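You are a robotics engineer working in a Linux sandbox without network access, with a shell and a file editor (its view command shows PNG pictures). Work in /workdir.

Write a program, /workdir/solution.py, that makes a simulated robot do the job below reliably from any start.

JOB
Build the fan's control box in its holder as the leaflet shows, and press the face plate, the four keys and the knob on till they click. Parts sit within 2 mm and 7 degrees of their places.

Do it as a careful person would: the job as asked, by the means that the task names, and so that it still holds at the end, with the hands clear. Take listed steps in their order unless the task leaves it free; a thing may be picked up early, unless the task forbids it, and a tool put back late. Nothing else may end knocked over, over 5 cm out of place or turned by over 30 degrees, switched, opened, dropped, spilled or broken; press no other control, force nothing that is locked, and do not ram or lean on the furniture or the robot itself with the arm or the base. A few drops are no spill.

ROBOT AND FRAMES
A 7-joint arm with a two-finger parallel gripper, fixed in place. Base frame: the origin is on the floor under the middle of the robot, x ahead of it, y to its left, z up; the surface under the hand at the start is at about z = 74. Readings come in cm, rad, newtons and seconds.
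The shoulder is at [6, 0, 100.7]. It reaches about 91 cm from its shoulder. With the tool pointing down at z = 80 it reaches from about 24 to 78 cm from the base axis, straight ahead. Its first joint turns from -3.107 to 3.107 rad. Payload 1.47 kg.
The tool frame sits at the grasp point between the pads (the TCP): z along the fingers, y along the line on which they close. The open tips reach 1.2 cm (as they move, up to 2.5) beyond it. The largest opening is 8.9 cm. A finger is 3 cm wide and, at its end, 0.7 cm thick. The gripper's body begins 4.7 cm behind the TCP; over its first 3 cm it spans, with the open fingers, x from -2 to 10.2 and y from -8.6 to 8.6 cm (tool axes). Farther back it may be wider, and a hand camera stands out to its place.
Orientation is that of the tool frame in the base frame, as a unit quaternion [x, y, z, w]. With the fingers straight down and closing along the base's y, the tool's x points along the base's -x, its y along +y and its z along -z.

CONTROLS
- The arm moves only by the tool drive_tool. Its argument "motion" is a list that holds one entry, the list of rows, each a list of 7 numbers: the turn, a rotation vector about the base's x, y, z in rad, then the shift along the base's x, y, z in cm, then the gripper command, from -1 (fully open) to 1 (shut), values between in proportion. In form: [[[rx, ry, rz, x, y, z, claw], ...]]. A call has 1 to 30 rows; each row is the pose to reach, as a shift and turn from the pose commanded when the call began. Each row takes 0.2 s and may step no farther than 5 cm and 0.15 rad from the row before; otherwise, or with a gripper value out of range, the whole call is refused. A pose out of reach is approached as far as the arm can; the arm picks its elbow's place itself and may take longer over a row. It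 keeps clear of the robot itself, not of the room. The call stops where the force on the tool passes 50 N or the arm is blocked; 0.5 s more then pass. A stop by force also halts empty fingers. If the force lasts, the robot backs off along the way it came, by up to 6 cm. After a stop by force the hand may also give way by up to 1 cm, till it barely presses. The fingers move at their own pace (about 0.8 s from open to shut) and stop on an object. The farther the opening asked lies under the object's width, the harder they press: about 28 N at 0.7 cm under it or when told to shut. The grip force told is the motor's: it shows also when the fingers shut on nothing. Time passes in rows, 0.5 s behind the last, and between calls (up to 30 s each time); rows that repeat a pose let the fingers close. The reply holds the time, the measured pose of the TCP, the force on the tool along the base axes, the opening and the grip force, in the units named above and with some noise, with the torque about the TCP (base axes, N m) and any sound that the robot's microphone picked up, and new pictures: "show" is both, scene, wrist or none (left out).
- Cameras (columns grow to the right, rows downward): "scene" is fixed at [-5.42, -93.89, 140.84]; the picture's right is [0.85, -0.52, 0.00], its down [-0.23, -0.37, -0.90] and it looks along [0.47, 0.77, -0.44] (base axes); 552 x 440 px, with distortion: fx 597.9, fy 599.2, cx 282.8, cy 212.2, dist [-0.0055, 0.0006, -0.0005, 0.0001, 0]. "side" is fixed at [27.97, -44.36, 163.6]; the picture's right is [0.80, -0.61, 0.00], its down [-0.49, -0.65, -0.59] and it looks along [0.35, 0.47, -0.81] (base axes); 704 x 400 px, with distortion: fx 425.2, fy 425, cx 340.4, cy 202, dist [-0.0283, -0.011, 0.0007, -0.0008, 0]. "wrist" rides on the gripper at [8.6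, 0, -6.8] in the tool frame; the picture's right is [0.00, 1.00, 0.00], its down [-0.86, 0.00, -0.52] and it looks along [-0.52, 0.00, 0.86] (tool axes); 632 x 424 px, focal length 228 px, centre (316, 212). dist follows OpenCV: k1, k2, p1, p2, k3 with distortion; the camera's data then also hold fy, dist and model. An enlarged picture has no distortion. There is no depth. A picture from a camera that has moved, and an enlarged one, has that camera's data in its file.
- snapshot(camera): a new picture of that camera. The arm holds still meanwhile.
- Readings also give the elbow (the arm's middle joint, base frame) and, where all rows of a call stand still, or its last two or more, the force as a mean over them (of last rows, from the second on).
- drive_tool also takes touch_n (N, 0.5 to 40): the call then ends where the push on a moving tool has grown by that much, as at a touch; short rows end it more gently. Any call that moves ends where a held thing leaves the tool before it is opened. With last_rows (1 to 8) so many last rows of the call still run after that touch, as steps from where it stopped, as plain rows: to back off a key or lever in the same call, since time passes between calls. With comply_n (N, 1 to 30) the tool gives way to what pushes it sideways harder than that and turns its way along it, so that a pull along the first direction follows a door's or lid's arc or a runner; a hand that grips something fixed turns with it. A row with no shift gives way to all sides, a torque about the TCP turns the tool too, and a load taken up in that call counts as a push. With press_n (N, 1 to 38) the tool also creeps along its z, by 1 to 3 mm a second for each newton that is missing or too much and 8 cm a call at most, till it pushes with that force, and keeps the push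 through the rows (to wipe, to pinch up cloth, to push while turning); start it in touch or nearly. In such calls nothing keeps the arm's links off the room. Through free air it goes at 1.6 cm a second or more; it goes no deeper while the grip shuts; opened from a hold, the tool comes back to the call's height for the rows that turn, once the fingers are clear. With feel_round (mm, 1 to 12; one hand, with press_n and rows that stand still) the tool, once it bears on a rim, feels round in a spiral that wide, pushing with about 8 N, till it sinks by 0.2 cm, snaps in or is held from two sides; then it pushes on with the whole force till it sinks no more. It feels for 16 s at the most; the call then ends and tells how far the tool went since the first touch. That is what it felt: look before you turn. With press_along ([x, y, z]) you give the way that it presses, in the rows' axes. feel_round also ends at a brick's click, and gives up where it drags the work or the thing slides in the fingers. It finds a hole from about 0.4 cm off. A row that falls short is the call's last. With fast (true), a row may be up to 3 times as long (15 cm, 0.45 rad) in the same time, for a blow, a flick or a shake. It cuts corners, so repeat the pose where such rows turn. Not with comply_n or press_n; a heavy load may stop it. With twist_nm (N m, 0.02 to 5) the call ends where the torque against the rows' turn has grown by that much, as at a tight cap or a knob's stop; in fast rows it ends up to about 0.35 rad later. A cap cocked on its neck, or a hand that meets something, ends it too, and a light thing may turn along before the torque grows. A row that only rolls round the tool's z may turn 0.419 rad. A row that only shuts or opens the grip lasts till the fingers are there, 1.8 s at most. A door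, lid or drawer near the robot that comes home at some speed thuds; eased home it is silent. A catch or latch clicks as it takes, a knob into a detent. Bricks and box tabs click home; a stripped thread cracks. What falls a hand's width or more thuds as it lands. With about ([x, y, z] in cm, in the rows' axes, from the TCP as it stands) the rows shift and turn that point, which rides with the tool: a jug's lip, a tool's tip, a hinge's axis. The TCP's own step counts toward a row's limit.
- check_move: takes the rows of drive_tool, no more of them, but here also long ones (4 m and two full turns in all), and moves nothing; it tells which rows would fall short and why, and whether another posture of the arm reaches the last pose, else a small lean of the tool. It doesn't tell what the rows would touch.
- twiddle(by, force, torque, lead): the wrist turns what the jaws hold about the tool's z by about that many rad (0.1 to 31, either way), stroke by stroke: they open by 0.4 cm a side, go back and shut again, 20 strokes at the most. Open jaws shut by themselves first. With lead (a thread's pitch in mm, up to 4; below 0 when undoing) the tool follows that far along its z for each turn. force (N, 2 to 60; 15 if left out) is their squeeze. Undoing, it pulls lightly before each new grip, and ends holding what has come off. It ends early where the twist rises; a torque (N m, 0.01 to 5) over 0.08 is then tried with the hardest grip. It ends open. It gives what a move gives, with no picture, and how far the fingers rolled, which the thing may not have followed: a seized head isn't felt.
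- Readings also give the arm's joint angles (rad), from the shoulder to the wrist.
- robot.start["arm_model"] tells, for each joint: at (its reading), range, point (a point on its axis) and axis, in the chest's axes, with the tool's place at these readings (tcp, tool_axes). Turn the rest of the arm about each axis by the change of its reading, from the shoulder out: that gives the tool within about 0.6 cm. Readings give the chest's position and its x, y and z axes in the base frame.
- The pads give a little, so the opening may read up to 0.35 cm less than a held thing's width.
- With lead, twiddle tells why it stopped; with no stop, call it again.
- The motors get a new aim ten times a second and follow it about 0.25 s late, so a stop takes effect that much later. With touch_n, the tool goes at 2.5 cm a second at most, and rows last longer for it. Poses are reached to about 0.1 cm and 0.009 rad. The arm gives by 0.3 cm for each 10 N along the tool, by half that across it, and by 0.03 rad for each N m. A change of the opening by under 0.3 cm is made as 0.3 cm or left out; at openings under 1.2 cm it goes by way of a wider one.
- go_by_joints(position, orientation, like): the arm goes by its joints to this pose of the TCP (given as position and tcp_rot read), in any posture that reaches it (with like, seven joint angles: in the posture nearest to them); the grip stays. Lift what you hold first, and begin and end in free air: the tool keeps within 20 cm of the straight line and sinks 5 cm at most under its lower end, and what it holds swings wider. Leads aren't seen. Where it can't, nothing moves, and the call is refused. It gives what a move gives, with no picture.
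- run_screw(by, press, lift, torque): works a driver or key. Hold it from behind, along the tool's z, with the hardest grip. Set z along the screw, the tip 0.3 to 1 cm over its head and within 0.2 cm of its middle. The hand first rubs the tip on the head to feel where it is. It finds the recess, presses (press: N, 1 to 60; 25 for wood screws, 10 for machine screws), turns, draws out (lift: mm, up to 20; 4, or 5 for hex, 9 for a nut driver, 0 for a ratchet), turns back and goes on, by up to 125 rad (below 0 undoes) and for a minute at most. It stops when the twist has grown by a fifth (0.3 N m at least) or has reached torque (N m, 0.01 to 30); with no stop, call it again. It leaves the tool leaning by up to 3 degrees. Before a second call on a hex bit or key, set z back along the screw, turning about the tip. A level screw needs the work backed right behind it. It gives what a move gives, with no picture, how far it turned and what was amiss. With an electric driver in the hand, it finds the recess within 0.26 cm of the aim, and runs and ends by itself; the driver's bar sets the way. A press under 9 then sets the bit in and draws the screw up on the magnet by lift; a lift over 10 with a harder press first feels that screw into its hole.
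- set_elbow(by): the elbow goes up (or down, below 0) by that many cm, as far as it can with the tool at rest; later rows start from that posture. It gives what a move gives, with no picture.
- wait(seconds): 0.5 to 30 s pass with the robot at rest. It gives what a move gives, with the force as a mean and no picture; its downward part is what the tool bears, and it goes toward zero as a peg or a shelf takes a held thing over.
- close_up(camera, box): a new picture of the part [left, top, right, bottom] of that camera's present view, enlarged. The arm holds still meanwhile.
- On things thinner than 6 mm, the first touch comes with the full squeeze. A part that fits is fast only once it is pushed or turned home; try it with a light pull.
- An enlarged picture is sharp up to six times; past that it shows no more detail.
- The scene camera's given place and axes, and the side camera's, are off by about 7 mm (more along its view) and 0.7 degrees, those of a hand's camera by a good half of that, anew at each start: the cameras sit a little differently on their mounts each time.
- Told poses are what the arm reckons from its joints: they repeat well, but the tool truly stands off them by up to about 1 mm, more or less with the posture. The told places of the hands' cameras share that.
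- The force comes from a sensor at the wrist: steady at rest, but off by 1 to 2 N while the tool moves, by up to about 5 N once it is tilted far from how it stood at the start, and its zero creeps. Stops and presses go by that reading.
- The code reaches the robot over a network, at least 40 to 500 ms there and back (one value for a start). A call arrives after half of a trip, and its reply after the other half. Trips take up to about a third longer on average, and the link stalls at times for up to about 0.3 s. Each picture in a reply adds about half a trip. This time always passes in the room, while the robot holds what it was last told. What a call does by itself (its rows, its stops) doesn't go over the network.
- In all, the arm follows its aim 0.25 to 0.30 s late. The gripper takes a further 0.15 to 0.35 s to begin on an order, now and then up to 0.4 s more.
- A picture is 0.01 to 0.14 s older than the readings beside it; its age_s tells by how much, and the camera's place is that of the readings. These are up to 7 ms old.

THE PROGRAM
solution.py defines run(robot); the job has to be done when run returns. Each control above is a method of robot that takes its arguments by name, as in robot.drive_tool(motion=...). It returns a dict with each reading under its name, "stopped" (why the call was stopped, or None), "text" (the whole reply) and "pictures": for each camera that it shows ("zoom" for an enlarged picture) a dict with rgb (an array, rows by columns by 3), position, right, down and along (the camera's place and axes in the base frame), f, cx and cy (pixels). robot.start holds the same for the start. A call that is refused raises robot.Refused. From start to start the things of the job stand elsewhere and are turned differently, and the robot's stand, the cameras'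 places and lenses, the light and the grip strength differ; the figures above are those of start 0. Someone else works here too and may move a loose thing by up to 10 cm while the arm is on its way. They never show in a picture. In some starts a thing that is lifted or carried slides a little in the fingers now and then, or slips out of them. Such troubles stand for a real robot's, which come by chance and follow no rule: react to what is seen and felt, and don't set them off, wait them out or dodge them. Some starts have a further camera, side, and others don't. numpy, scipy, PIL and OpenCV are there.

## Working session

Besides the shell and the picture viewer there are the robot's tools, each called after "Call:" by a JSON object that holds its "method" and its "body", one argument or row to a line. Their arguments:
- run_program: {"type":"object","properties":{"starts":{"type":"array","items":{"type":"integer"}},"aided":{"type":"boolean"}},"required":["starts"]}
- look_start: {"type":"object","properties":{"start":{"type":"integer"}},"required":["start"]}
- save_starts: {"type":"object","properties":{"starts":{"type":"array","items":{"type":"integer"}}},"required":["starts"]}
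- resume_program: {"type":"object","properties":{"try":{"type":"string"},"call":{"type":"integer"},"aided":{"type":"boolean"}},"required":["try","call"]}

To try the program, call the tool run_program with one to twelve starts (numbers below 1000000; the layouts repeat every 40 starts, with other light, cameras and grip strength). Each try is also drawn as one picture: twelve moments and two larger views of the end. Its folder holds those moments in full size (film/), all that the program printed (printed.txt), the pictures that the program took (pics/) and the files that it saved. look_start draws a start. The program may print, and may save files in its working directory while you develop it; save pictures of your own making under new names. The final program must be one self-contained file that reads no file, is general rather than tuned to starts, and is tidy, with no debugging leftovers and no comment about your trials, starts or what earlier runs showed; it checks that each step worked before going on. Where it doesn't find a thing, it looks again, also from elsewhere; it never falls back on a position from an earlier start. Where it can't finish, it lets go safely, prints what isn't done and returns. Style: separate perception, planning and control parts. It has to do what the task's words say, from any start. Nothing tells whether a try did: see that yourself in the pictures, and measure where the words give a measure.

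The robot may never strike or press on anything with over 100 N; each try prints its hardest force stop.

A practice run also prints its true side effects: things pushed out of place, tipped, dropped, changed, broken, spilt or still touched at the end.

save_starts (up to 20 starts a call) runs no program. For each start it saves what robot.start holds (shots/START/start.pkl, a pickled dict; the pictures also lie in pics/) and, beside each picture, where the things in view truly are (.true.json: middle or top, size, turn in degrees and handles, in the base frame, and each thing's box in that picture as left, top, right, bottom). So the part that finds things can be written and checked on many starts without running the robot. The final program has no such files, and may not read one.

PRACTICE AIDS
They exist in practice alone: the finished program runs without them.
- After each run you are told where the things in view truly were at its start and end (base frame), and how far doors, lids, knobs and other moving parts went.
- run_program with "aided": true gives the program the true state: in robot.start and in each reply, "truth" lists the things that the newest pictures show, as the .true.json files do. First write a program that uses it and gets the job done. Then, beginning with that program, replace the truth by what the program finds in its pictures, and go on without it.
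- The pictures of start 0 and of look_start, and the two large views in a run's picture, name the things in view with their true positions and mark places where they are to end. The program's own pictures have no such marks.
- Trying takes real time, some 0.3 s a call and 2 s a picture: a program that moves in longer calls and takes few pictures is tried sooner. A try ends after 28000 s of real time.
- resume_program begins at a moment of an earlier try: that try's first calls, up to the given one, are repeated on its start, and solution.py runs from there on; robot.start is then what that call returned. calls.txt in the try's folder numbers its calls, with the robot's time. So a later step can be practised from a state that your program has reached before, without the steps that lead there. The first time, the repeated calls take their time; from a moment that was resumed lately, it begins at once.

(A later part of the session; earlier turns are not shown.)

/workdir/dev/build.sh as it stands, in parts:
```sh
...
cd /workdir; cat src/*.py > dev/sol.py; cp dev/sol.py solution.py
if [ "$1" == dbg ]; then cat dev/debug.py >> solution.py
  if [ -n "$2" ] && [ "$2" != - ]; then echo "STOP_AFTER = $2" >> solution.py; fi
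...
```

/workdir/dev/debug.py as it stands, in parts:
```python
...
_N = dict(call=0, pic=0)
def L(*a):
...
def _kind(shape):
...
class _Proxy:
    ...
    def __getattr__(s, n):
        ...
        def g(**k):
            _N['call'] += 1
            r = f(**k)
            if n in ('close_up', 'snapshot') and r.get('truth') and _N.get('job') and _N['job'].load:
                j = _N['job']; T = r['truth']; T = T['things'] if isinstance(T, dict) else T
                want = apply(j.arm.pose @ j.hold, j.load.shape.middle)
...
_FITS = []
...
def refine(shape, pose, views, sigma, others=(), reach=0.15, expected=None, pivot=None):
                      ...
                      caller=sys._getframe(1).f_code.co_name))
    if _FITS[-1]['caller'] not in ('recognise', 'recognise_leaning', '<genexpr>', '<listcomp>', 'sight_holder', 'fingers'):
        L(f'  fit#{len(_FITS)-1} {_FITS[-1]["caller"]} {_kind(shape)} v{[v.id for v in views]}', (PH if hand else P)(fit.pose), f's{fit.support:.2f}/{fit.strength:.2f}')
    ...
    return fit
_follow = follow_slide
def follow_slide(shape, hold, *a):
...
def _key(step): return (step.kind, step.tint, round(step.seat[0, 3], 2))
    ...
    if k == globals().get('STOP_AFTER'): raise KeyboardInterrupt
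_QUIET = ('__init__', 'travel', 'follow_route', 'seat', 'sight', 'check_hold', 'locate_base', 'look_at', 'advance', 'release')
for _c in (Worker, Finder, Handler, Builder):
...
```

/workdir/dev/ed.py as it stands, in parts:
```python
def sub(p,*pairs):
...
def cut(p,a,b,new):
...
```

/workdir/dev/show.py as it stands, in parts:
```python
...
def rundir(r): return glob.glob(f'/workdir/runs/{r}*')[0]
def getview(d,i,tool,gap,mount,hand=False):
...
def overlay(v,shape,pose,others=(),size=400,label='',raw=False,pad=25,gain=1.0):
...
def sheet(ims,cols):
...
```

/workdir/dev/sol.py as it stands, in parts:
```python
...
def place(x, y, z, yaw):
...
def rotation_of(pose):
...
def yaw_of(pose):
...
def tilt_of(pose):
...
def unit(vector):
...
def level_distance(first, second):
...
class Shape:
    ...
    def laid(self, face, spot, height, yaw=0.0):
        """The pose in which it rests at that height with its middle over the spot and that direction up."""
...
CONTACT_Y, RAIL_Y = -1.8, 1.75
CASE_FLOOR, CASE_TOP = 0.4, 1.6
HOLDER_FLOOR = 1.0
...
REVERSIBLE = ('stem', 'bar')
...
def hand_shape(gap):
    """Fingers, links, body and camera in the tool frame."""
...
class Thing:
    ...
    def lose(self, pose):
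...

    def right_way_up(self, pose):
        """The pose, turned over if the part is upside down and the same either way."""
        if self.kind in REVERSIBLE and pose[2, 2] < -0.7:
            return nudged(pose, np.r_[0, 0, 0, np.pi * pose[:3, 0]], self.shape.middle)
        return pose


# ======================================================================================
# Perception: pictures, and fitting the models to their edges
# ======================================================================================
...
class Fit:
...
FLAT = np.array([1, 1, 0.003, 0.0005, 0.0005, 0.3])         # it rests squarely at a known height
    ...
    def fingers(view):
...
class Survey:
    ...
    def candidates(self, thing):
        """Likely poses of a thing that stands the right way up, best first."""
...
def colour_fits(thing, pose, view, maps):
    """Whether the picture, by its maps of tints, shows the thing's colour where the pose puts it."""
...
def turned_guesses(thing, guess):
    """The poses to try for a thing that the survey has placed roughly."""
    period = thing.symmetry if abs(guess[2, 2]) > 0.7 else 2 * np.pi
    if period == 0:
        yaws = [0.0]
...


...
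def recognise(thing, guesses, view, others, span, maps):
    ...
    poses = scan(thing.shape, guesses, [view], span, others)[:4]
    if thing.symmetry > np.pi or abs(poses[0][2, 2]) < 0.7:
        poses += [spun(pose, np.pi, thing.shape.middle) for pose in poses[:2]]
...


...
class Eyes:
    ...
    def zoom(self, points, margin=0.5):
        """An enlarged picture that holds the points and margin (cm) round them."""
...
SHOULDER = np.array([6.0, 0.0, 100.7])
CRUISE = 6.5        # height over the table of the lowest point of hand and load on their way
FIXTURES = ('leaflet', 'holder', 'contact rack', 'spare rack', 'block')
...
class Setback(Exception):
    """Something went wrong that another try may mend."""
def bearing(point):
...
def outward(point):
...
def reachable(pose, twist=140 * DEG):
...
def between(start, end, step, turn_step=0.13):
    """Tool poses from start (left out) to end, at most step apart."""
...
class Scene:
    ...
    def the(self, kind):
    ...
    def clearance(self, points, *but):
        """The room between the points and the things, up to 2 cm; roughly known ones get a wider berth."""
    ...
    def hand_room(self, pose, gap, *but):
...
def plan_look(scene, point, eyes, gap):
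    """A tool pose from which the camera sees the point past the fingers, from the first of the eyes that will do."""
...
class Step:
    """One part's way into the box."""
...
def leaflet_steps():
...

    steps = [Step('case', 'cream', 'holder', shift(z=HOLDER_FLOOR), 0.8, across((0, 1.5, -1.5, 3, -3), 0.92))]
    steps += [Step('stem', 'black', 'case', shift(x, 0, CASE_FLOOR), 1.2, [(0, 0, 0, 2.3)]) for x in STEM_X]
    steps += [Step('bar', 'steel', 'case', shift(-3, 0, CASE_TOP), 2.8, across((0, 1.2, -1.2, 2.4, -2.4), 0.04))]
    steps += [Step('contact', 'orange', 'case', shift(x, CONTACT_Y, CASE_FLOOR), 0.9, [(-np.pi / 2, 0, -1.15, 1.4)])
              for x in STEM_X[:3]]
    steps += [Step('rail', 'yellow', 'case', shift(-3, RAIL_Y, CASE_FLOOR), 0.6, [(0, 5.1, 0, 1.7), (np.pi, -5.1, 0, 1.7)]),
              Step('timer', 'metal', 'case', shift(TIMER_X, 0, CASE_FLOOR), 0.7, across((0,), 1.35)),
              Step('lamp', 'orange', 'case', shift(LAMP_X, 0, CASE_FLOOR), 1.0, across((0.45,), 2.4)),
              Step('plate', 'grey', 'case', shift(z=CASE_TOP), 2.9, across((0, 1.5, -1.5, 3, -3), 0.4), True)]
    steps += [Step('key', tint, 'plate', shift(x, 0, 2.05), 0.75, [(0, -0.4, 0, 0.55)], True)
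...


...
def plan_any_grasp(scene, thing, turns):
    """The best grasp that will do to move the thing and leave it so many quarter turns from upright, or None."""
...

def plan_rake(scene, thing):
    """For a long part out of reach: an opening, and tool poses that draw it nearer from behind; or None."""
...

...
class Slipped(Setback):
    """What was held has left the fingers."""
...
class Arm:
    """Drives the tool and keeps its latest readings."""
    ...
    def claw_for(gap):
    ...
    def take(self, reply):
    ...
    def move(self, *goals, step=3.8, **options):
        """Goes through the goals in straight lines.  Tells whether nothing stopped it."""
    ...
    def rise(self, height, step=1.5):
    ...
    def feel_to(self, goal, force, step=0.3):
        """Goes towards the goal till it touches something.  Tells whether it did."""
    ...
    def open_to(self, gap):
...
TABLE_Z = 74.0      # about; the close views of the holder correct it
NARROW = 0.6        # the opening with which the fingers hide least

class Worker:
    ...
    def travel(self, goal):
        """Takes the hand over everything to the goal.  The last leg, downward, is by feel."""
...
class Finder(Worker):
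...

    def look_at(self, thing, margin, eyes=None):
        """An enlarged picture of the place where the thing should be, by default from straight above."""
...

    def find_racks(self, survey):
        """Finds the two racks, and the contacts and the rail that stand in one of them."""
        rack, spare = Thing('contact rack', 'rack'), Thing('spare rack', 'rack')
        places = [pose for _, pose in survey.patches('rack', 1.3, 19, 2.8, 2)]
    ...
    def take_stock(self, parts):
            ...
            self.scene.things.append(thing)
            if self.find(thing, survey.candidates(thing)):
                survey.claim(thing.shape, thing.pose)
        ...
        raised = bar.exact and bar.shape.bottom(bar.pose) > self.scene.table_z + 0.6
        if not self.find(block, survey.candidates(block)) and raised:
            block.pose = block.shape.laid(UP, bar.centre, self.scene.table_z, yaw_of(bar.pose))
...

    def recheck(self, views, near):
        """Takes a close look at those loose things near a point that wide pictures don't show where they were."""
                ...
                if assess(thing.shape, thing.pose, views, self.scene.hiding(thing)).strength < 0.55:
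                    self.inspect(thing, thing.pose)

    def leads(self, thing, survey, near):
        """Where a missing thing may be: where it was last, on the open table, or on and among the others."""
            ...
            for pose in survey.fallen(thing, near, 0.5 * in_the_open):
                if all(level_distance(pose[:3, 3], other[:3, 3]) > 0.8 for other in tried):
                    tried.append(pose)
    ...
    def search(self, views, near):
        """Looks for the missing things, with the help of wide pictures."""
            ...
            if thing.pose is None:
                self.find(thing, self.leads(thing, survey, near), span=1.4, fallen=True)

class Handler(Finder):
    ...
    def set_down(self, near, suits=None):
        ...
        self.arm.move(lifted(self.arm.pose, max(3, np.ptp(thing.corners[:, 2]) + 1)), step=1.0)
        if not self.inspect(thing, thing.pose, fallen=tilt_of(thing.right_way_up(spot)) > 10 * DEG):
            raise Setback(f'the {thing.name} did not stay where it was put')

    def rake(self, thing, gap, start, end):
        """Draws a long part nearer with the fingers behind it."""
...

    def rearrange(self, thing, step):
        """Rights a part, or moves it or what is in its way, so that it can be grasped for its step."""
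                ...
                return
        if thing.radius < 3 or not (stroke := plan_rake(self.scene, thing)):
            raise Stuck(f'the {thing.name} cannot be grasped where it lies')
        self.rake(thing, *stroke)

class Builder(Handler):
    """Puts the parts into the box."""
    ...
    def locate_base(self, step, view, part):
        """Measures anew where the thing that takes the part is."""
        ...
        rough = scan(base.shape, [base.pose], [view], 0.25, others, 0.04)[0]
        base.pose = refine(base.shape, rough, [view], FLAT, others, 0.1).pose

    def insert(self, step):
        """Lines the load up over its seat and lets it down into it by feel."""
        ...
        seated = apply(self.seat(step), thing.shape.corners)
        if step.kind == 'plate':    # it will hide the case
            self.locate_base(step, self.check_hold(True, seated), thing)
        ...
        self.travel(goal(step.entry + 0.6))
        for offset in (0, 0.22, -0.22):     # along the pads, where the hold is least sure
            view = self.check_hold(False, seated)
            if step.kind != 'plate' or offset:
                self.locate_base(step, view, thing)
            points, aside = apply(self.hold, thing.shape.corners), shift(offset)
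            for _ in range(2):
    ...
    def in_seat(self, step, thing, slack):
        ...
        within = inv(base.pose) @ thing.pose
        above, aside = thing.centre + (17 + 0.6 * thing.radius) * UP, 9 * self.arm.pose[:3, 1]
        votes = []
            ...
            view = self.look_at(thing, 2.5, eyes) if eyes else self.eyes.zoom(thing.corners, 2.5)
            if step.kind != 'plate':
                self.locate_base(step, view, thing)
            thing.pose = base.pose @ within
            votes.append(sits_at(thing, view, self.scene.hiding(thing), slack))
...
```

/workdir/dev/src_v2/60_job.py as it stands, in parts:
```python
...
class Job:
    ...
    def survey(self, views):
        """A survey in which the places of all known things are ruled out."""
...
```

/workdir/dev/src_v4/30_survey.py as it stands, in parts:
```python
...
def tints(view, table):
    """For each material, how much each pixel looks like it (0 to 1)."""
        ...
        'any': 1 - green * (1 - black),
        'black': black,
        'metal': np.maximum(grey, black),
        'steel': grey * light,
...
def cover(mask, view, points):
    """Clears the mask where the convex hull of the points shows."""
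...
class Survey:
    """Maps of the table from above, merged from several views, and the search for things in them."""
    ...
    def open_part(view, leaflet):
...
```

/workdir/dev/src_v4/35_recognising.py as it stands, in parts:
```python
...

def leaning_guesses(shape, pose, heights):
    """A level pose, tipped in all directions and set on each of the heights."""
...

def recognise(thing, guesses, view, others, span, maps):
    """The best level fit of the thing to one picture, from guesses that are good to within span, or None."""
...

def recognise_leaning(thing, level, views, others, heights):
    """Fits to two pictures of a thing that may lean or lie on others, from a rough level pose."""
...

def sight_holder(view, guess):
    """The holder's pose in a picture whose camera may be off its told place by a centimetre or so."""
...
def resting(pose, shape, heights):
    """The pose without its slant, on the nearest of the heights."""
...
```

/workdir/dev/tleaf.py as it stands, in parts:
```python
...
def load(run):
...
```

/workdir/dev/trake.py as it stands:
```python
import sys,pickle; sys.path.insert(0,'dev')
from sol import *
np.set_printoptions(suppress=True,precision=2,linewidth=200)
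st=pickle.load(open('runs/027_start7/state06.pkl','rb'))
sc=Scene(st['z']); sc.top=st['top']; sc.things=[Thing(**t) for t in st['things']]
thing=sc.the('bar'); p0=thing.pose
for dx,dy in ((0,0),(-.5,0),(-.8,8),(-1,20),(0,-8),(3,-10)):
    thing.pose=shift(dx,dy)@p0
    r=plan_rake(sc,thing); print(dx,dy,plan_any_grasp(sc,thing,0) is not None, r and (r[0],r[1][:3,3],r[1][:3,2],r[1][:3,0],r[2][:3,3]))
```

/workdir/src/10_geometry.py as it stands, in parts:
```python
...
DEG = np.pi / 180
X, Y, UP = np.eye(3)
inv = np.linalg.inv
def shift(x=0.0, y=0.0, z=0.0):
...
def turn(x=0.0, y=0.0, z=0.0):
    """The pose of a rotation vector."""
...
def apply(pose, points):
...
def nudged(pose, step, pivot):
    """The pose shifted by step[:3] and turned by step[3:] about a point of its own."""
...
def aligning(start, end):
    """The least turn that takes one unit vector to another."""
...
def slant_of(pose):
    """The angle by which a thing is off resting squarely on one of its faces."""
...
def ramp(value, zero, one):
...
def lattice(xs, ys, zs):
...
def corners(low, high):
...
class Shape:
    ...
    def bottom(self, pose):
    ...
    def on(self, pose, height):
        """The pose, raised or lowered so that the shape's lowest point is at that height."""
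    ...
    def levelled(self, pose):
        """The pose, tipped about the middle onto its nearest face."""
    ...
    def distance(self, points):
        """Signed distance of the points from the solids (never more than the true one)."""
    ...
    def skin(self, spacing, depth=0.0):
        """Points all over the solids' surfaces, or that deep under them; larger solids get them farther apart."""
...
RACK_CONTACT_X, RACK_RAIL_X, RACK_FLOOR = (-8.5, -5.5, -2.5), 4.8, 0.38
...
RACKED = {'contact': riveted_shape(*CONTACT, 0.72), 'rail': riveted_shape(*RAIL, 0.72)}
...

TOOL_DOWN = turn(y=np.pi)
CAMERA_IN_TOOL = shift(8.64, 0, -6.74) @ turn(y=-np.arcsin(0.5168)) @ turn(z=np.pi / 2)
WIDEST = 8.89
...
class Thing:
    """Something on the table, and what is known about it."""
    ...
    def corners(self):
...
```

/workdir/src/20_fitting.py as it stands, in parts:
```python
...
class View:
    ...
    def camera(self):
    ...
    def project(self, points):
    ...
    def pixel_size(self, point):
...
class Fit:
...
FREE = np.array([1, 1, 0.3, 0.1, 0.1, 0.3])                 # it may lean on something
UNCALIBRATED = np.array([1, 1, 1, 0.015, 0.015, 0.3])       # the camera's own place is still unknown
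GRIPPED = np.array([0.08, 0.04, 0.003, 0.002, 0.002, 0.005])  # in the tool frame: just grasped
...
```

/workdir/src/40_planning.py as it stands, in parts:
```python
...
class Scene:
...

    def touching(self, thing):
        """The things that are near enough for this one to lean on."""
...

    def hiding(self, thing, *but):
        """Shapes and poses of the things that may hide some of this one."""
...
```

View /workdir/v/m.png

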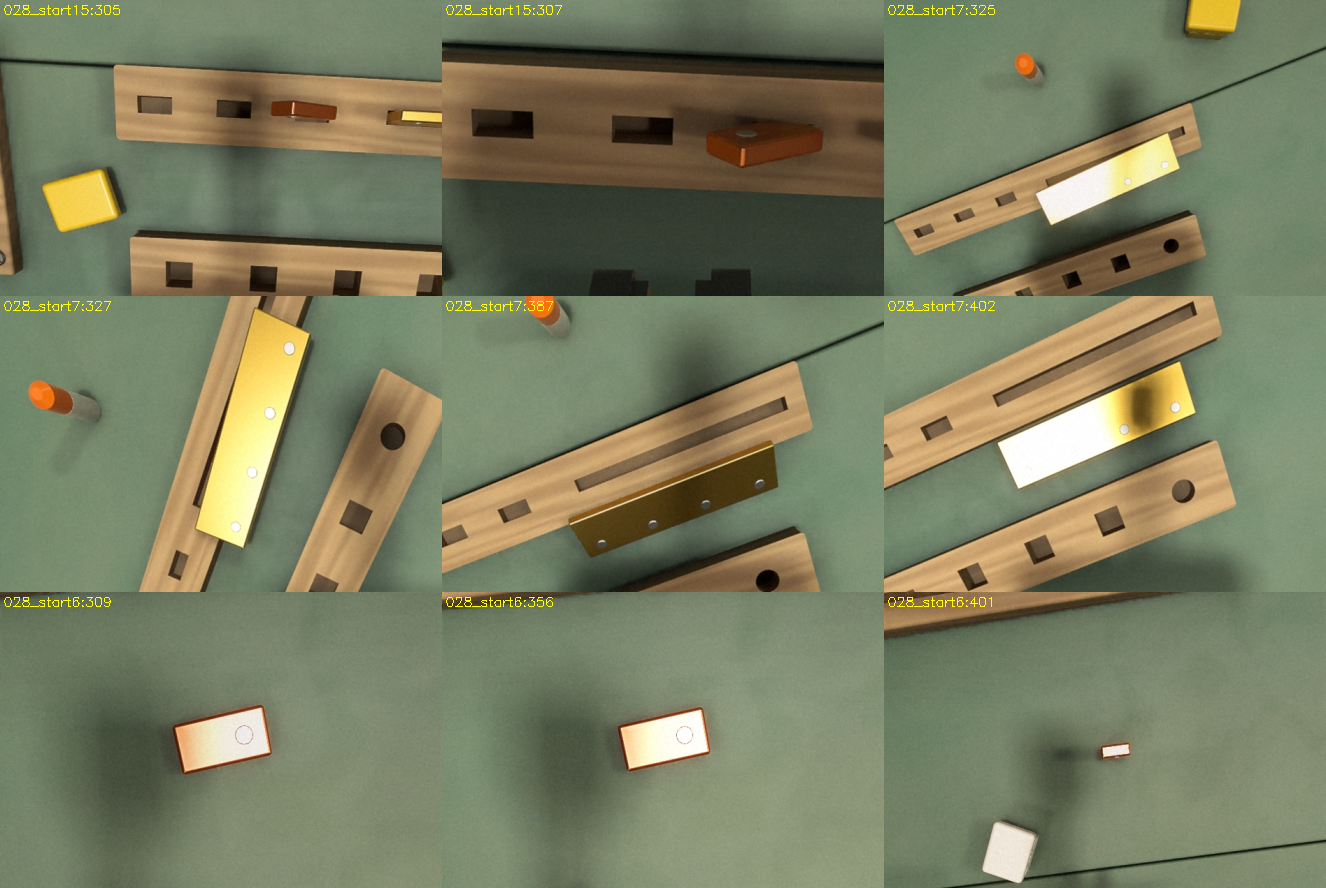

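```bash
cd /workdir; python3 - <<'EOF'
import glob,re,collections
car=collections.Counter(); sl=collections.Counter()
for d in sorted(glob.glob('runs/0[12]*_start*')):
    try: L=open(d+'/log.txt').read().splitlines()
    except: continue
    s=int(d.split('start')[1]); cur=None; out=[]
    for i,l in enumerate(L):
        m=re.match(r'\[(\d+)\] pick (?:\w+ (?=key))?(\w+) (.*)',l)
        if m: cur=m.group(2); g=m.group(3)
        m=re.match(r'\[(\d+)\]\s+fit#\d+ pick',l)
        if m:
            c0=int(m.group(1))
            if s in (5,6,7,11,15): car[cur]+=1
        if 'drive' in l and 'left the tool' in l and 'STOP' not in l:
            n=int(l[1:l.index(']')]); sl[cur]+=1; out.append(f"{cur}+{n-c0}c/r{re.search(r'row (\d+)',l).group(1)}")
    if out: print(d[5:],out)
print(car); print(sl)
EOF
```

```text
018_start5 ['case+2c/r16']
021_start5 ['bar+2c/r5', 'rail+2c/r20']
024_start2 ['timer+9c/r1']
026_start6 ['stem+2c/r11']
026_start7 ['plate+2c/r6']
027_start11 ['contact+2c/r14', 'plate+2c/r6', 'key+3c/r11']
027_start15 ['rail+1c/r6', 'plate+2c/r4', 'key+2c/r8']
027_start5 ['rail+2c/r28']
028_start15 ['contact+2c/r5']
028_start6 ['contact+2c/r14', 'contact+2c/r5']
028_start7 ['rail+2c/r4', 'key+2c/r4']
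Counter({'stem': 57, 'key': 44, 'contact': 37, 'plate': 35, 'case': 15, 'timer': 14, 'rail': 12, 'lamp': 12, 'bar': 11, 'knob': 9})
Counter({'rail': 4, 'contact': 4, 'plate': 3, 'key': 3, 'case': 1, 'bar': 1, 'timer': 1, 'stem': 1})
```

```bash
cd /workdir
python3 - <<'EOF'
import sys; sys.path.insert(0,'dev')
from ed import *
sub('src/30_survey.py','''        'black': black,
''','''        'glare': ramp(bright, 235, 250),
        'black': black,
''')
cut('src/35_recognising.py','def leaning_guesses','def recognise(','')
cut('src/35_recognising.py','def recognise_leaning','def sight_holder','''def evidence(view, thing, known, table):
    """Per pixel, from 1 to -1: whether it shows the thing, or else the table or one of the known things."""
    maps = tints(view, table)

    def looks_like(what):
        return np.max([maps[tint] for tint in (what.tint, *SHEENS.get(what.kind, ()))], 0)

    own, backdrop, leaflet = maps['any'], maps['table'], None
    for other in known:
        if other.kind == 'leaflet':
            leaflet = other.pose
            continue
        clear = np.ones(own.shape, np.float32)
        for low, high in other.shape.bounds:
            cover(clear, view, apply(other.pose, corners(low - 0.15, high + 0.15)))
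        if not clear.all():
            own = np.where(clear, own, looks_like(thing))
            backdrop = np.maximum(backdrop, (1 - clear) * looks_like(other))
    return ((own - backdrop) * Survey.open_part(view, leaflet)).astype(np.float32)


class Outlines:
    """Finds a part in any pose by laying its outline on maps of evidence from several sides."""

    def __init__(self, shape, views, maps, spot, span, floor):
        self.shape, self.views, self.floor = shape, views, floor
        self.grain = max(0.08, np.linalg.norm(shape.size) / 70)
        self.scales = [self.grain / view.pixel_size(spot) for view in views]
        self.maps = [cv2.resize(picture, None, fx=1 / scale, fy=1 / scale, interpolation=cv2.INTER_AREA)
                     for picture, scale in zip(maps, self.scales)]
        line = np.arange(-span, span, 1.2 * self.grain)
        self.centres = lattice(spot[0] + line, spot[1] + line, floor + np.arange(0.15, 6.5, 1.2 * self.grain))
        blurred = [cv2.GaussianBlur(picture, (0, 0), 0.2 * shape.size.min() / self.grain + 1) for picture in self.maps]
        seen = np.mean([picture[cells] for picture, cells in zip(blurred, self.locate())], 0)
        self.centres = self.centres[seen > 0.1]
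        self.cells = self.locate()

    def locate(self):
        """Where the centres show in each map."""
        return [tuple(np.clip((view.project(self.centres) + 0.5) / scale, 0, np.array(picture.shape[::-1]) - 1)
                      .astype(int).T[::-1]) for view, scale, picture in zip(self.views, self.scales, self.maps)]

    def best_place(self, rotation, near):
        """For the part so turned: the most evidence that it covers (in square cm), the turn, and the centre for it."""
        offsets = rotation.apply((self.shape.corners - self.shape.middle) * (1 - 0.8 * self.grain / self.shape.size))
        covered = np.where(self.centres[:, 2] + offsets[:, 2].min() < self.floor - 0.1, -np.inf, 0)
        for view, scale, picture, cells in zip(self.views, self.scales, self.maps, self.cells):
            outline = (view.project(near + offsets) - view.project(near)) / scale
            half = np.abs(outline).max(0).astype(int) + 1
            kernel = np.zeros(2 * half[::-1] + 1, np.float32)
            cv2.fillConvexPoly(kernel, cv2.convexHull(((outline + half) * 16).astype(np.int32)), 1, shift=4)
            covered += cv2.filter2D(picture, -1, kernel, borderType=cv2.BORDER_CONSTANT)[cells]
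        return covered.max() * self.grain ** 2 / len(self.views), rotation, self.centres[covered.argmax()]

    def distinct(self, tries, count):
        """The best tries whose boxes differ."""
        box, kept = corners(-self.shape.size / 2, self.shape.size / 2), []
        for entry in sorted(tries, key=lambda entry: -entry[0]):
            points = entry[1].apply(box) + entry[2]
            if all(np.linalg.norm(points[:, None] - other, axis=2).min(1).max() > 4 * self.grain for _, other in kept):
                kept.append((entry, points))
                if len(kept) == count:
                    break
        return [entry for entry, _ in kept]

    def poses(self):
        """The likeliest poses, each with the evidence that it covers."""
        if not len(self.centres):
            return []
        dice = np.random.default_rng(0)
        level = [(turn(z=yaw) @ aligning(face, UP))[:3, :3] for face in np.eye(3) for yaw in np.arange(30) * 6 * DEG]
        turns = [*Rotation.from_matrix(level), *Rotation.from_quat(dice.normal(size=(900, 4)))]
        near = np.median(self.centres, 0)
        tries = [self.best_place(rotation, near) for rotation in turns]
        for count, spread in ((36, 9 * DEG), (20, 5 * DEG), (12, 2.5 * DEG)):
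            tries = [max((self.best_place(Rotation.from_rotvec(step) * rotation, centre)
                          for step in [np.zeros(3), *dice.normal(0, spread, (14, 3))]), key=lambda entry: entry[0])
                     for _, rotation, centre in self.distinct(tries, count)]
        return [(covered, shift(*centre) @ turn(*rotation.as_rotvec()) @ shift(*-self.shape.middle))
                for covered, rotation, centre in self.distinct(tries, 6) if covered > 0]


def recognise_fallen(thing, outlines, scene):
    """The best fit of the thing in any pose to the views of the outlines, or None."""
    shape, views, rated = thing.shape, outlines.views, []
    tries = outlines.poses()
    for (covered, rough), flip in product(tries, FLIPS.get(thing.kind, [])):
        pose = nudged(rough, np.r_[0, 0, 0, np.pi * rough[:3, :3] @ flip], shape.middle)
        moved = replace(thing, pose=pose)
        others = scene.hiding(moved, thing)
        for reach in (3 * outlines.grain, 0.12):
            pose = refine(shape, pose, views, FREE, others, reach).pose
        options = [(0.0, pose)]
        rest = resting(pose, shape, scene.ledges(moved, thing))
        if slant_of(pose) < 14 * DEG and abs(shape.bottom(rest) - shape.bottom(shape.levelled(pose))) < 0.4:
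            options.append((0.06, refine(shape, rest, views, LEVEL, others).pose))
        for bonus, pose in options:
            if scene.possible(thing, pose):
                # Each view has the arm's own small error.
                fits = [refine(shape, pose, [view], ARM_ERROR, others, 0.08) for view in views]
                fit = Fit(pose, *np.mean([(fit.support, fit.strength, fit.detail) for fit in fits], 0))
                rated.append((fit.merit + bonus + covered / tries[0][0], fit))
    return max(rated, key=lambda entry: entry[0], default=(0, None))[1]


''')
sub('src/35_recognising.py','FLIPS.get(thing.kind, [])','FLIPS.get(thing.kind, (0 * UP, X))')
sub('src/10_geometry.py','''
TOOL_DOWN =''','''# The axes of the half turns that leave a part's outline the same but not its details; by default, just x.
FLIPS = {'case': (0 * UP, X, Y, UP), 'plate': (0 * UP, X, Y, UP), 'stem': (0 * UP,), 'bar': (0 * UP,)}
# The tints that a part shows besides its own.
SHEENS = {'contact': ('red', 'glare'), 'rail': ('glare',), 'bar': ('glare',), 'timer': ('glare',),
          'lamp': ('steel',), 'knob': ('metal',), 'case': ('glare',)}

TOOL_DOWN =''')
sub('src/20_fitting.py','''UNCALIBRATED =''','''ARM_ERROR = np.array([0.05, 0.05, 0.05, 0.002, 0.002, 0.002])   # only the arm's own error
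UNCALIBRATED =''')
cut('src/40_planning.py','    def touching(self','    def hiding(self','''    def touching(self, thing, *but):
        """The things that are near enough for this one to lean on."""
        outline = apply(thing.pose, thing.shape.skin(0.5))
        return [other for other in self.standing(thing, *but) if other.kind != 'leaflet'
                and other.shape.distance(apply(inv(other.pose), outline)).min() < 1.2]

    def ledges(self, thing, *but):
        """The heights of the table and of the tops of the things near this one."""
        return self.rest_heights(thing) + [apply(other.pose, corners(*bound))[:, 2].max()
                                           for other in self.touching(thing, *but) for bound in other.shape.bounds]

    def possible(self, thing, pose):
        """Whether a loose thing can be there without sinking into the table or into another thing."""
        core = apply(pose, thing.shape.skin(0.4, 0.18))
        for other in self.standing(thing):
            local = apply(inv(other.pose), core)
            if other.kind == 'contact rack' and thing.kind in RACKED:
                local = local[(np.abs(local[:, 1]) > 0.3) | (local[:, 2] < RACK_FLOOR - 0.1)]   # outside its slots
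            if other.exact and other.shape.distance(local).min(initial=1) < 0:
                return False
        return core[:, 2].min() > self.table_z - 0.07

''')
EOF
dev/build.sh; cat > dev/tfall.py <<'EOF'
"""tfall.py RUN:state:kind[/tint]:call,call[,call] ... -> general pose finder on saved views"""
from show import *
import time
np.set_printoptions(suppress=True,precision=2,linewidth=200)
ims=[]
for a in sys.argv[1:]:
    r,k,kind,cs=a.split(':'); d=rundir(r); st=pickle.load(open(f'{d}/state{int(k):02d}.pkl','rb'))
    sc=Scene(st['z']); sc.things=[Thing(**t) for t in st['things']]
    for t in sc.things:
        if 'rack' in t.kind: t.tint='wood'
    F=pickle.load(open(d+'/fits.pkl','rb')); info={v[0]:v for f in F for v in f['views']}
    V=[getview(d,*info[int(c)]) for c in cs.split(',')]
    ray=V[0].camera[:3,:3]@np.r_[(V[0].size/2-V[0].centre)/V[0].f,1]; spot=V[0].camera[:3,3]+ray*(st['z']+1-V[0].camera[2,3])/ray[2]
    kind,_,tint=kind.partition('/')
    c=[t for t in sc.things if t.kind==kind and not t.built_in and (not tint or t.tint==tint)]
    thing=min(c,key=lambda t: np.linalg.norm(t.centre-spot) if t.pose is not None else 0); thing.pose=None; thing.racked=False
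    t0=time.time(); maps=[evidence(v,thing,sc.standing(thing),st['table']) for v in V]
    o=Outlines(thing.shape,V,maps,spot,3.0,st['z']); fit=recognise_fallen(thing,o,sc)
    print(a,len(o.centres),f'{time.time()-t0:.0f}s',fit and (apply(fit.pose,thing.shape.middle),fit.pose[2,:3],round(fit.support,2),round(fit.strength,2)))
    for v,m in zip(V,maps):
        if fit:
            thing.pose=fit.pose; ims.append(overlay(v,thing.shape,fit.pose,sc.hiding(thing),260,a,pad=40,gain=.7))
        else: ims.append(cv2.resize(v.rgb,(260,260)))
    ims.append(np.dstack([cv2.resize(((maps[0]+1)*127).astype('u1'),(260,260))]*3))
sheet(ims,6 if len(V)==2 else 4)
EOF
python3 dev/tfall.py 028_start15:8:contact:305,307 028_start7:9:rail:325,327 028_start7:9:rail:387,389 028_start7:9:rail:402,404 028_start6:8:contact:356,358 028_start7:15:key/white:584,586
```

```text
028_start15:8:contact:305,307 2143 8s (array([58.57,  0.36, 75.51]), array([-0.78,  0.  ,  0.63]), np.float64(0.91), np.float64(0.9))
028_start7:9:rail:325,327 18837 10s (array([ 62.31, -21.48,  75.22]), array([ 0.01, -0.95, -0.31]), np.float64(0.59), np.float64(0.58))
028_start7:9:rail:387,389 10086 8s (array([ 61.38, -21.46,  74.77]), array([ 0.  ,  0.81, -0.58]), np.float64(0.92), np.float64(0.92))
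028_start7:9:rail:402,404 15802 9s (array([ 60.92, -21.42,  74.18]), array([0., 1., 0.]), np.float64(0.92), np.float64(0.92))
028_start6:8:contact:356,358 11867 8s (array([52.72, -4.3 , 74.2 ]), array([-0.13,  0.99,  0.01]), np.float64(0.82), np.float64(0.8))
028_start7:15:key/white:584,586 22165 16s (array([51.27,  3.07, 74.74]), array([ 0., -0.,  1.]), np.float64(0.92), np.float64(0.92))
```

View /workdir/v/m.png

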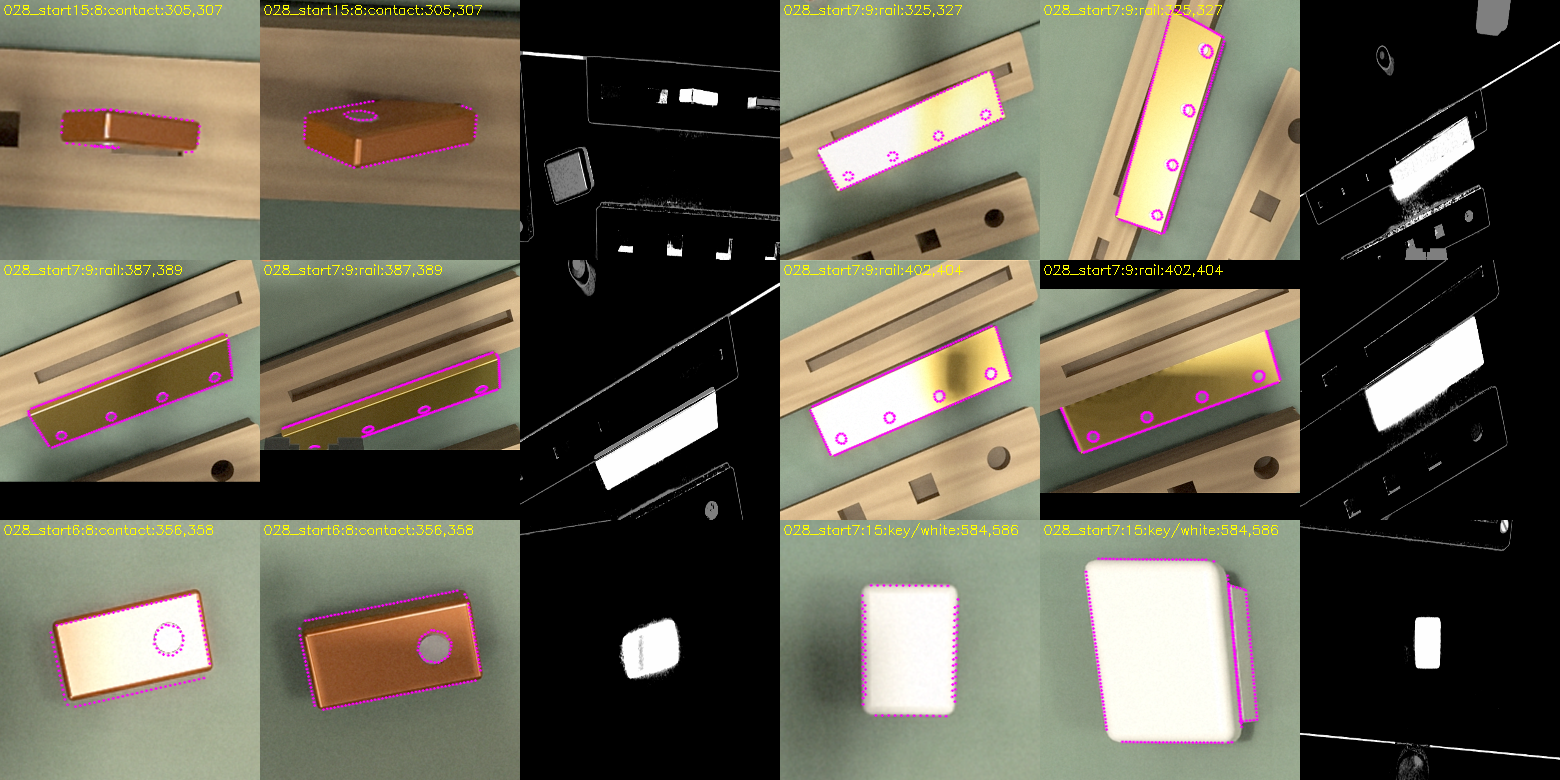

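```bash
cd /workdir; python3 - <<'EOF'
import sys; sys.path.insert(0,'dev')
from ed import *
# ---- perception
sub('src/35_recognising.py',
"    own, backdrop, leaflet = maps['any'], maps['table'], None\n",
"    tinted = looks_like(thing)\n    own, backdrop, leaflet = np.maximum(0.7 * maps['any'], tinted), maps['table'], None\n",
"np.where(clear, own, looks_like(thing))","np.where(clear, own, tinted)")
cut('src/35_recognising.py','def recognise_fallen','def sight_holder','''def recognise_fallen(thing, outlines, scene):
    """The best fit of the thing in any pose to the views of the outlines, or None."""
    shape, views, rated = thing.shape, outlines.views, []
    tries = outlines.poses()
    for (covered, rough), flip in product(tries, FLIPS.get(thing.kind, (0 * UP, X))):
        moved = replace(thing, pose=nudged(rough, np.r_[0, 0, 0, np.pi * rough[:3, :3] @ flip], shape.middle))
        others = scene.hiding(moved, thing)
        for reach in (3 * outlines.grain, 0.12):
            moved.pose = thing.right_way_up(refine(shape, moved.pose, views, FREE, others, reach).pose)
        may_lean = thing.kind == 'key' or scene.touching(moved, thing)
        options = [(-0.06 if may_lean else -0.3, moved.pose)]
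        rest = resting(moved.pose, shape, scene.ledges(moved, thing))
        if slant_of(moved.pose) < 20 * DEG and abs(shape.bottom(rest) - shape.bottom(shape.levelled(moved.pose))) < 0.4:
            options.append((0.0, refine(shape, rest, views, LEVEL, others).pose))
        for bonus, pose in options:
            if scene.possible(thing, pose):
                fits = [refine(shape, pose, [view], ARM_ERROR, others, 0.08) for view in views]
                fit = Fit(pose, *np.mean([(fit.support, fit.strength, fit.detail) for fit in fits], 0))
                rated.append((fit.merit + bonus + covered / tries[0][0], fit))
    return max(rated, key=lambda entry: entry[0], default=(0, None))[1]


''')
sub('src/35_recognising.py','''    period = thing.symmetry if abs(guess[2, 2]) > 0.7 else 2 * np.pi
    if period == 0:''','''    period = thing.symmetry
    if period == 0:''',
"if thing.symmetry > np.pi or abs(poses[0][2, 2]) < 0.7:","if thing.symmetry > np.pi:")
cut('src/10_geometry.py','    def right_way_up',None,'''    def right_way_up(self, pose):
        """Of the poses in which the part looks the same, one that has its z up or, if it lies, its y."""
        if self.kind in REVERSIBLE and pose[2, 2] < -0.7:
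            return nudged(pose, np.r_[0, 0, 0, np.pi * pose[:3, 0]], self.shape.middle)
        if self.symmetry == 0 and abs(pose[2, 2]) < 0.9:
            return pose @ turn(z=np.arctan2(-pose[2, 0], pose[2, 1]))
        return pose

''')
# ---- planning
sub('src/40_planning.py',
"[(-np.pi / 2, 0, -1.15, 1.4)]","[(-np.pi / 2, 0, -1.15, 1.3)]",
'''    steps += [Step('rail', 'yellow', 'case', shift(-3, RAIL_Y, CASE_FLOOR), 0.6, [(0, 5.1, 0, 1.7), (np.pi, -5.1, 0, 1.7)]),''',
'''    ends = [(0, 5.1, 0, 1.58), (np.pi, -5.1, 0, 1.58)]
    steps += [Step('rail', 'yellow', 'case', shift(-3, RAIL_Y, CASE_FLOOR), 0.6, ends),''',
'''              Step('plate', 'grey', 'case', shift(z=CASE_TOP), 2.9, across((0, 1.5, -1.5, 3, -3), 0.4), True)]''',
'''              Step('plate', 'grey', 'holder', shift(z=HOLDER_FLOOR + CASE_TOP), 2.9, across(middle, 0.4), True)]''',
'''    steps = [Step('case', 'cream', 'holder', shift(z=HOLDER_FLOOR), 0.8, across((0, 1.5, -1.5, 3, -3), 0.92))]''',
'''    middle = (0, 1.5, -1.5, 3, -3)
    steps = [Step('case', 'cream', 'holder', shift(z=HOLDER_FLOOR), 0.8, across(middle, 0.92))]''')
cut('src/40_planning.py','def plan_rake',None,'''def push_ways(scene, thing):
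    """Directions and lengths of pushes that leave a part freer or better within reach, best first."""
    outline = apply(thing.pose, thing.shape.skin(0.6)) + 0.15 * UP

    def ease(by):
        dropped = outline + by - (outline[:, 2].min() - scene.table_z) * UP
        distance = level_distance(thing.centre + by, SHOULDER)
        return min(scene.clearance(dropped, thing), 1.8) - 0.5 * max(distance - 68.5, 38 - distance, 0)

    side = thing.pose[:3, np.argmax(thing.shape.size * (np.abs(thing.pose[2, :3]) < 0.7))]
    now, snug, rated = ease(0), min(scene.clearance(outline, thing), 0.2) - 0.12, []
    for angle in np.arange(0, 360, 90 if thing.radius > 3 else 45) * DEG:
        way = turn(z=np.arctan2(side[1], side[0]) + angle)[:3, 0]
        gains = [(0.0, 0)]
        for length in np.arange(1, 14):
            moved = outline + length * way
            if scene.clearance(moved, thing) < snug or not scene.top[Survey.cells(moved)].all():
                break
            gains.append((ease(length * way) - now - 0.05 * length, length))
        rated.append((*max(gains), way))
    return [(way, length) for gain, length, way in sorted(rated, key=lambda entry: -entry[0]) if gain > 0.15]


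def plan_push(scene, thing):
    """For a part that can't be grasped: an opening, and the two ends of a stroke that pushes it elsewhere; or None."""
    outline = apply(thing.pose, thing.shape.skin(0.4))
    tilt = np.cross(outward(thing.centre), UP)
    for way, length in push_ways(scene, thing):
        across = np.cross(UP, way)
        wide = np.ptp(outline @ across)
        asides = [aside for aside in (0, 1, -1, 2, -2, 3, -3) if abs(aside) < wide / 2 + 0.9]
        lifts = [lift for lift in (0.12, 0.5, 0.9, 1.3, 1.8, 2.3, 2.8) if scene.table_z + lift < outline[:, 2].max() - 0.2]
        for aside, lean, twist, lift in product(asides, (0, 15, 25, 35, 45), (90, -90, 0, 180), lifts):
            gap = 4.4 if wide > 8 and twist in (0, 180) else 0.0
            pose = turn(*(lean * DEG * tilt)) @ turn(z=np.arctan2(way[1], way[0]) + twist * DEG) @ TOOL_DOWN
            points = apply(pose, hand_shape(gap).body)
            height = scene.table_z + lift - points[:, 2].min()
            front = (points[points[:, 2] + height < outline[:, 2].max() + 0.2] @ way).max()
            behind = (outline @ way).min() - front - 0.4
            start = shift(*((thing.centre @ across + aside) * across + behind * way + height * UP)) @ pose
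            stroke = between(start, shift(*((length + 0.4) * way)) @ start, 1.5)
            if reachable(start) and reachable(shift(z=CRUISE) @ start) and reachable(stroke[-1]):
                if all(scene.hand_room(at, gap, thing) > 0.1 for at in [start, *stroke]):
                    return gap, start, stroke[-1]
    return None
''')
# ---- job
cut('src/60_job.py','    def look_at(self','    def find_racks','''    def look_at(self, points, margin, asides=(0,)):
        """An enlarged picture of some points, from above them or from the first of the asides that will do."""
        spot = points.mean(0)
        above = np.r_[spot[:2], self.scene.table_z + 18.5 + 0.3 * np.linalg.norm(np.ptp(points, axis=0))]
        eyes = [above + aside - back * outward(spot) for back in (0, 4, 8, 14) for aside in asides]
        self.travel(plan_look(self.scene, spot, eyes, self.arm.gap))
        return self.eyes.zoom(points, margin)

    def study(self, thing, guess, span=3.0):
        """Looks from three sides for the thing in any pose near a place.  Tells how surely it is there, from 0 to 1."""
        thing.pose, thing.exact, thing.racked = None, False, False
        spot, floor = apply(guess, thing.shape.middle), self.scene.table_z
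        spot[2] = floor + 1.2
        points = apply(shift(*spot) @ turn(z=yaw_of(guess)), corners(-thing.shape.size / 2, thing.shape.size / 2))
        views, maps = [], []
        for angle in np.array([180, 60, -60]) * DEG:
            views.append(self.look_at(points, span + 1.2, [6.5 * turn(z=bearing(spot) + angle)[:3, 0]]))
            maps.append(evidence(views[-1], thing, self.scene.standing(), self.table))
            outlines = Outlines(thing.shape, views, maps, spot, span, floor)
            if not len(outlines.centres):
                return 0.0
        fit = recognise_fallen(thing, outlines, self.scene)
        if not fit or fit.strength < 0.45 or not colour_fits(thing, fit.pose, views[0], tints(views[0], self.table)):
            return 0.0
        thing.pose, thing.exact = fit.pose, True
        return fit.strength

    def inspect(self, thing, guess, span=1.0):
        """Takes a close look for the thing the right way up at a place.  Tells how surely it is there, from 0 to 1."""
        thing.pose, thing.exact, thing.racked = None, False, False
        rough = replace(thing, pose=guess)
        view = self.look_at(rough.corners, span + 0.7)
        guesses = [pose for height in self.scene.rest_heights(thing)
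                   for pose in turned_guesses(thing, thing.shape.laid(UP, rough.centre, height, yaw_of(guess)))]
        fit = recognise(thing, guesses, view, self.scene.hiding(rough), span, tints(view, self.table))
        if fit is None:
            return 0.0
        sure = 0.5 if thing.kind in FIXTURES else 0.78 if self.scene.touching(replace(thing, pose=fit.pose)) else 0.65
        if fit.support > sure and fit.strength > 0.5 and self.scene.possible(thing, fit.pose):
            thing.pose, thing.exact = fit.pose, True
            return fit.strength
        return 0.0 if thing.kind in FIXTURES else self.study(thing, fit.pose, 1.5)

    def find(self, thing, guesses, look):
        """Looks at one guessed place after another till it is sure of the thing; else takes the likeliest."""
        found = []
        for guess in guesses:
            with suppress(Setback):
                if sureness := look(thing, guess):
                    misled = sum(level_distance(pose[:3, 3], thing.pose[:3, 3]) < 1.5 for pose in thing.lost_at)
                    found.append((sureness - 0.08 * misled, thing.pose))
                    if found[-1][0] > 0.64:
                        break
        thing.pose, thing.exact = max(found, key=lambda entry: entry[0], default=(0, None))[1], bool(found)
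        return thing.exact

''')
sub('src/60_job.py',
"Thing('contact rack', 'rack'), Thing('spare rack', 'rack')","Thing('contact rack', 'wood'), Thing('spare rack', 'wood')",
"self.find(thing, survey.candidates(thing))","self.find(thing, survey.candidates(thing), self.inspect)",
"self.find(block, survey.candidates(block))","self.find(block, survey.candidates(block), self.inspect)",
"self.find(thing, self.leads(thing, survey, near), span=1.4, fallen=True)","self.find(thing, self.leads(thing, survey, near), self.study)",
"                    self.inspect(thing, thing.pose)\n","                    self.look_again(thing)\n",
'''    def recheck(self''','''    def look_again(self, thing):
        """Makes sure of a thing that may have moved or toppled.  Tells whether it is still about there."""
        guess = thing.pose
        thing.lose(guess)
        return tilt_of(guess) < 2 * DEG and self.inspect(thing, guess) or self.study(thing, guess)

    def recheck(self''',
"        thing.lose(guess)\n        return tilt","        return tilt",
"if all(level_distance(pose[:3, 3], other[:3, 3]) > 0.8 for other in tried):","if all(level_distance(pose[:3, 3], other[:3, 3]) > 1.5 for other in tried):",
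"        if not self.inspect(thing, thing.pose, fallen=tilt_of(thing.right_way_up(spot)) > 10 * DEG):\n","        if not self.look_again(thing):\n")
cut('src/60_job.py','    def rake(self','    def rearrange','''    def push(self, thing, gap, start, end):
        """Pushes a part along with the fingers."""
        self.arm.open_to(gap)
        self.travel(start)
        self.arm.feel_to(end, 8, 0.4)
        thing.pose = shift(*(self.arm.pose - start)[:3, 3]) @ thing.pose
        self.arm.move(shift(*(0.4 * unit((start - end)[:3, 3]))) @ self.arm.pose)
        self.arm.rise(3)
        self.arm.open_to(NARROW)
        if not self.study(thing, thing.pose):
            raise Setback(f'the {thing.name} did not go where it was pushed')

''')
sub('src/60_job.py',"        if thing.radius < 3 or not (stroke := plan_rake(self.scene, thing)):","        if not (stroke := plan_push(self.scene, thing)):",
"self.rake(thing, *stroke)","self.push(thing, *stroke)",
'''        base.pose = refine(base.shape, rough, [view], FLAT, others, 0.1).pose
''','''        fit = refine(base.shape, rough, [view], FLAT, others, 0.1)
        if fit.support > 0.4:
            base.pose = fit.pose
''',
"    # it will hide the case","    # from there on it hides the holder",
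'''        for offset in (0, 0.22, -0.22):     # along the pads, where the hold is least sure
''','''        for offset in INSERT_OFFSETS:
''',
"            if step.kind != 'plate' or offset:","            if step.kind != 'plate':",
"shift(offset)","shift(*offset)",
'''NARROW = 0.6 ''','''# Where to try a part that doesn't go in, in the tool's x and y: first along the pads, where the hold is least sure.
INSERT_OFFSETS = ((0, 0), (0.2, 0), (-0.2, 0), (0, 0.17), (0, -0.17), (0.18, 0.17), (-0.18, -0.17), (0.18, -0.17),
                  (-0.18, 0.17))
NARROW = 0.6 ''')
cut('src/60_job.py','        above, aside = thing.centre + (17','            thing.pose = base.pose @ within','''        aside = 9 * self.arm.pose[:3, 1]
        votes = []
        for asides in (None, [0], [aside, -aside]):
            view = self.look_at(thing.corners, 2.5, asides) if asides else self.eyes.zoom(thing.corners, 2.5)
            self.locate_base(step, view, thing)
''')
# ---- dev hooks
sub('dev/debug.py',"'recognise', 'recognise_leaning',","'recognise', 'recognise_fallen',",
"_follow = follow_slide","""_fallen = recognise_fallen
def recognise_fallen(thing, outlines, scene):
    fit = _fallen(thing, outlines, scene)
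    if fit is None: L('  fallen None', [v.id for v in outlines.views]); return
    _FITS.append(dict(_FITS[-1], n=len(_FITS), pose=fit.pose, views=[(v.id, v.tool0, v.gap, v.mount) for v in outlines.views], others=[(_kind(a), b) for a, b in scene.hiding(replace(thing, pose=fit.pose), thing)]))
    c = apply(fit.pose, thing.shape.middle); T = _N.get('truth') or []; T = T['things'] if isinstance(T, dict) else T
    t = min((t for t in T if thing.kind in t['name']), key=lambda t: np.linalg.norm(np.array(t['centre']) - c), default=None)
    L(f'  fit#{len(_FITS)-1} fallen {thing.name} c{np.round(c, 1)} up{np.round(fit.pose[2, :3], 2)} s{fit.strength:.2f}', t and f"true{np.round(np.array(t['centre']) - c, 1)} tilt {t['tilt']}")
    return fit
import random
_drive = Arm.drive
def _dropping(arm, poses, **options):
    if not arm.held or _N.get('drop') is None or options: return _drive(arm, poses, **options)
    if _N['drop'] >= len(poses) - 1:
        _N['drop'] -= len(poses); return _drive(arm, poses, **options)
    k, _N['drop'] = max(_N['drop'], 0), None
    rows = [[*rotation_of(p @ inv(arm.aim)), *(p[:3, 3] - arm.aim[:3, 3]), arm.claw if i < k else arm.claw_for(arm.held + 0.9)] for i, p in enumerate(poses[:k + 4])]
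    arm.held = None; arm.take(arm.robot.drive_tool(motion=[np.array(rows).tolist()])); L('   DROPPED', k, arm.reply['position'])
    raise Slipped('dropped on purpose')
Arm.drive = _dropping
_insert = Builder.insert
def insert(job, step):
    _N['drop'] = None
    if random.random() < globals().get('DROPS', {}).get(step.kind, 0) and _key(step) not in _N.setdefault('dropped', []):
        _N['drop'] = random.choice([0, 1, 2, 3, 4, 5, 6, 8, 10, 13, 16]); _N['dropped'].append(_key(step))
    return _insert(job, step)
Builder.insert = insert
_follow = follow_slide""",
"            r = f(**k)\n","            r = f(**k)\n            _N['truth'] = r.get('truth') or _N.get('truth')\n",
"'advance', 'release')","'advance', 'release', 'leads', 'views_round')")
sub('dev/ev.sh','\\] second_look|\\] rake|','fallen|DROPPED|\\] push|','\\] search|','','|SLIDE|','|')
EOF
dev/build.sh; python3 -m pyflakes dev/sol.py 2>/dev/null; sed -i 's/plan_rake/plan_push/' dev/trake.py; time python3 dev/trake.py; cat > dev/tpush.py <<'EOF'
import sys,pickle,time; sys.path.insert(0,'dev')
from sol import *
np.set_printoptions(suppress=True,precision=2,linewidth=200)
st=pickle.load(open('runs/028_start7/state10.pkl','rb'))
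sc=Scene(st['z']); sc.top=st['top']; sc.things=[Thing(**t) for t in st['things']]
thing=sc.the('rail')
for c in ((60.92,-21.42),(60.92,-17),(59.8,-14),(66.1,-21)):
    thing.pose=thing.shape.laid(Y,c,st['z'],np.pi/2); t0=time.time()
    g=[plan_any_grasp(sc,thing,k) is not None for k in range(3)]
    r=plan_push(sc,thing); print(c,g,r and (r[0],r[1][:3,3],r[1][:3,2],r[1][:3,0],r[2][:3,3]),round(time.time()-t0))
EOF
python3 dev/tpush.py
```

```text
0 0 False (0.0, array([ 80.01, -11.65,  76.8 ]), array([ 0.26, -0.03, -0.97]), array([ 0.07,  1.  , -0.01]), array([ 76.61, -11.43,  76.8 ]))
-0.5 0 False (0.0, array([79.31, -8.63, 76.79]), array([ 0.42, -0.05, -0.91]), array([ 0.07,  1.  , -0.02]), array([76.91, -8.48, 76.79]))
-0.8 8 False (0.0, array([79.4 , -0.65, 76.8 ]), array([ 0.26, -0.  , -0.97]), array([0.06, 1.  , 0.01]), array([77. , -0.5, 76.8]))
-1 20 False (0.0, array([79.22, 11.34, 76.87]), array([ 0.26,  0.04, -0.97]), array([0.06, 1.  , 0.06]), array([74.83, 11.63, 76.87]))
0 -8 False (0.0, array([ 80.21, -16.66,  76.84]), array([ 0.25, -0.06, -0.97]), array([ 0.07,  1.  , -0.04]), array([ 73.82, -16.25,  76.84]))
3 -10 False (0.0, array([ 82.83, -18.63,  76.86]), array([ 0.41, -0.1 , -0.91]), array([ 0.08,  0.99, -0.07]), array([ 73.45, -18.03,  76.86]))
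(60.92, -21.42) [False, False, False] (0.0, array([ 59.92, -15.68,  76.96]), array([ 0.24, -0.09, -0.97]), array([0.97, 0.01, 0.24]), array([ 59.92, -29.08,  76.96])) 3
(60.92, -17) [False, False, False] None 3
(59.8, -14) [False, False, False] None 3
(66.1, -21) [False, False, False] None 4
real	0m2.944s
user	0m2.527s
sys	0m0.170s
```

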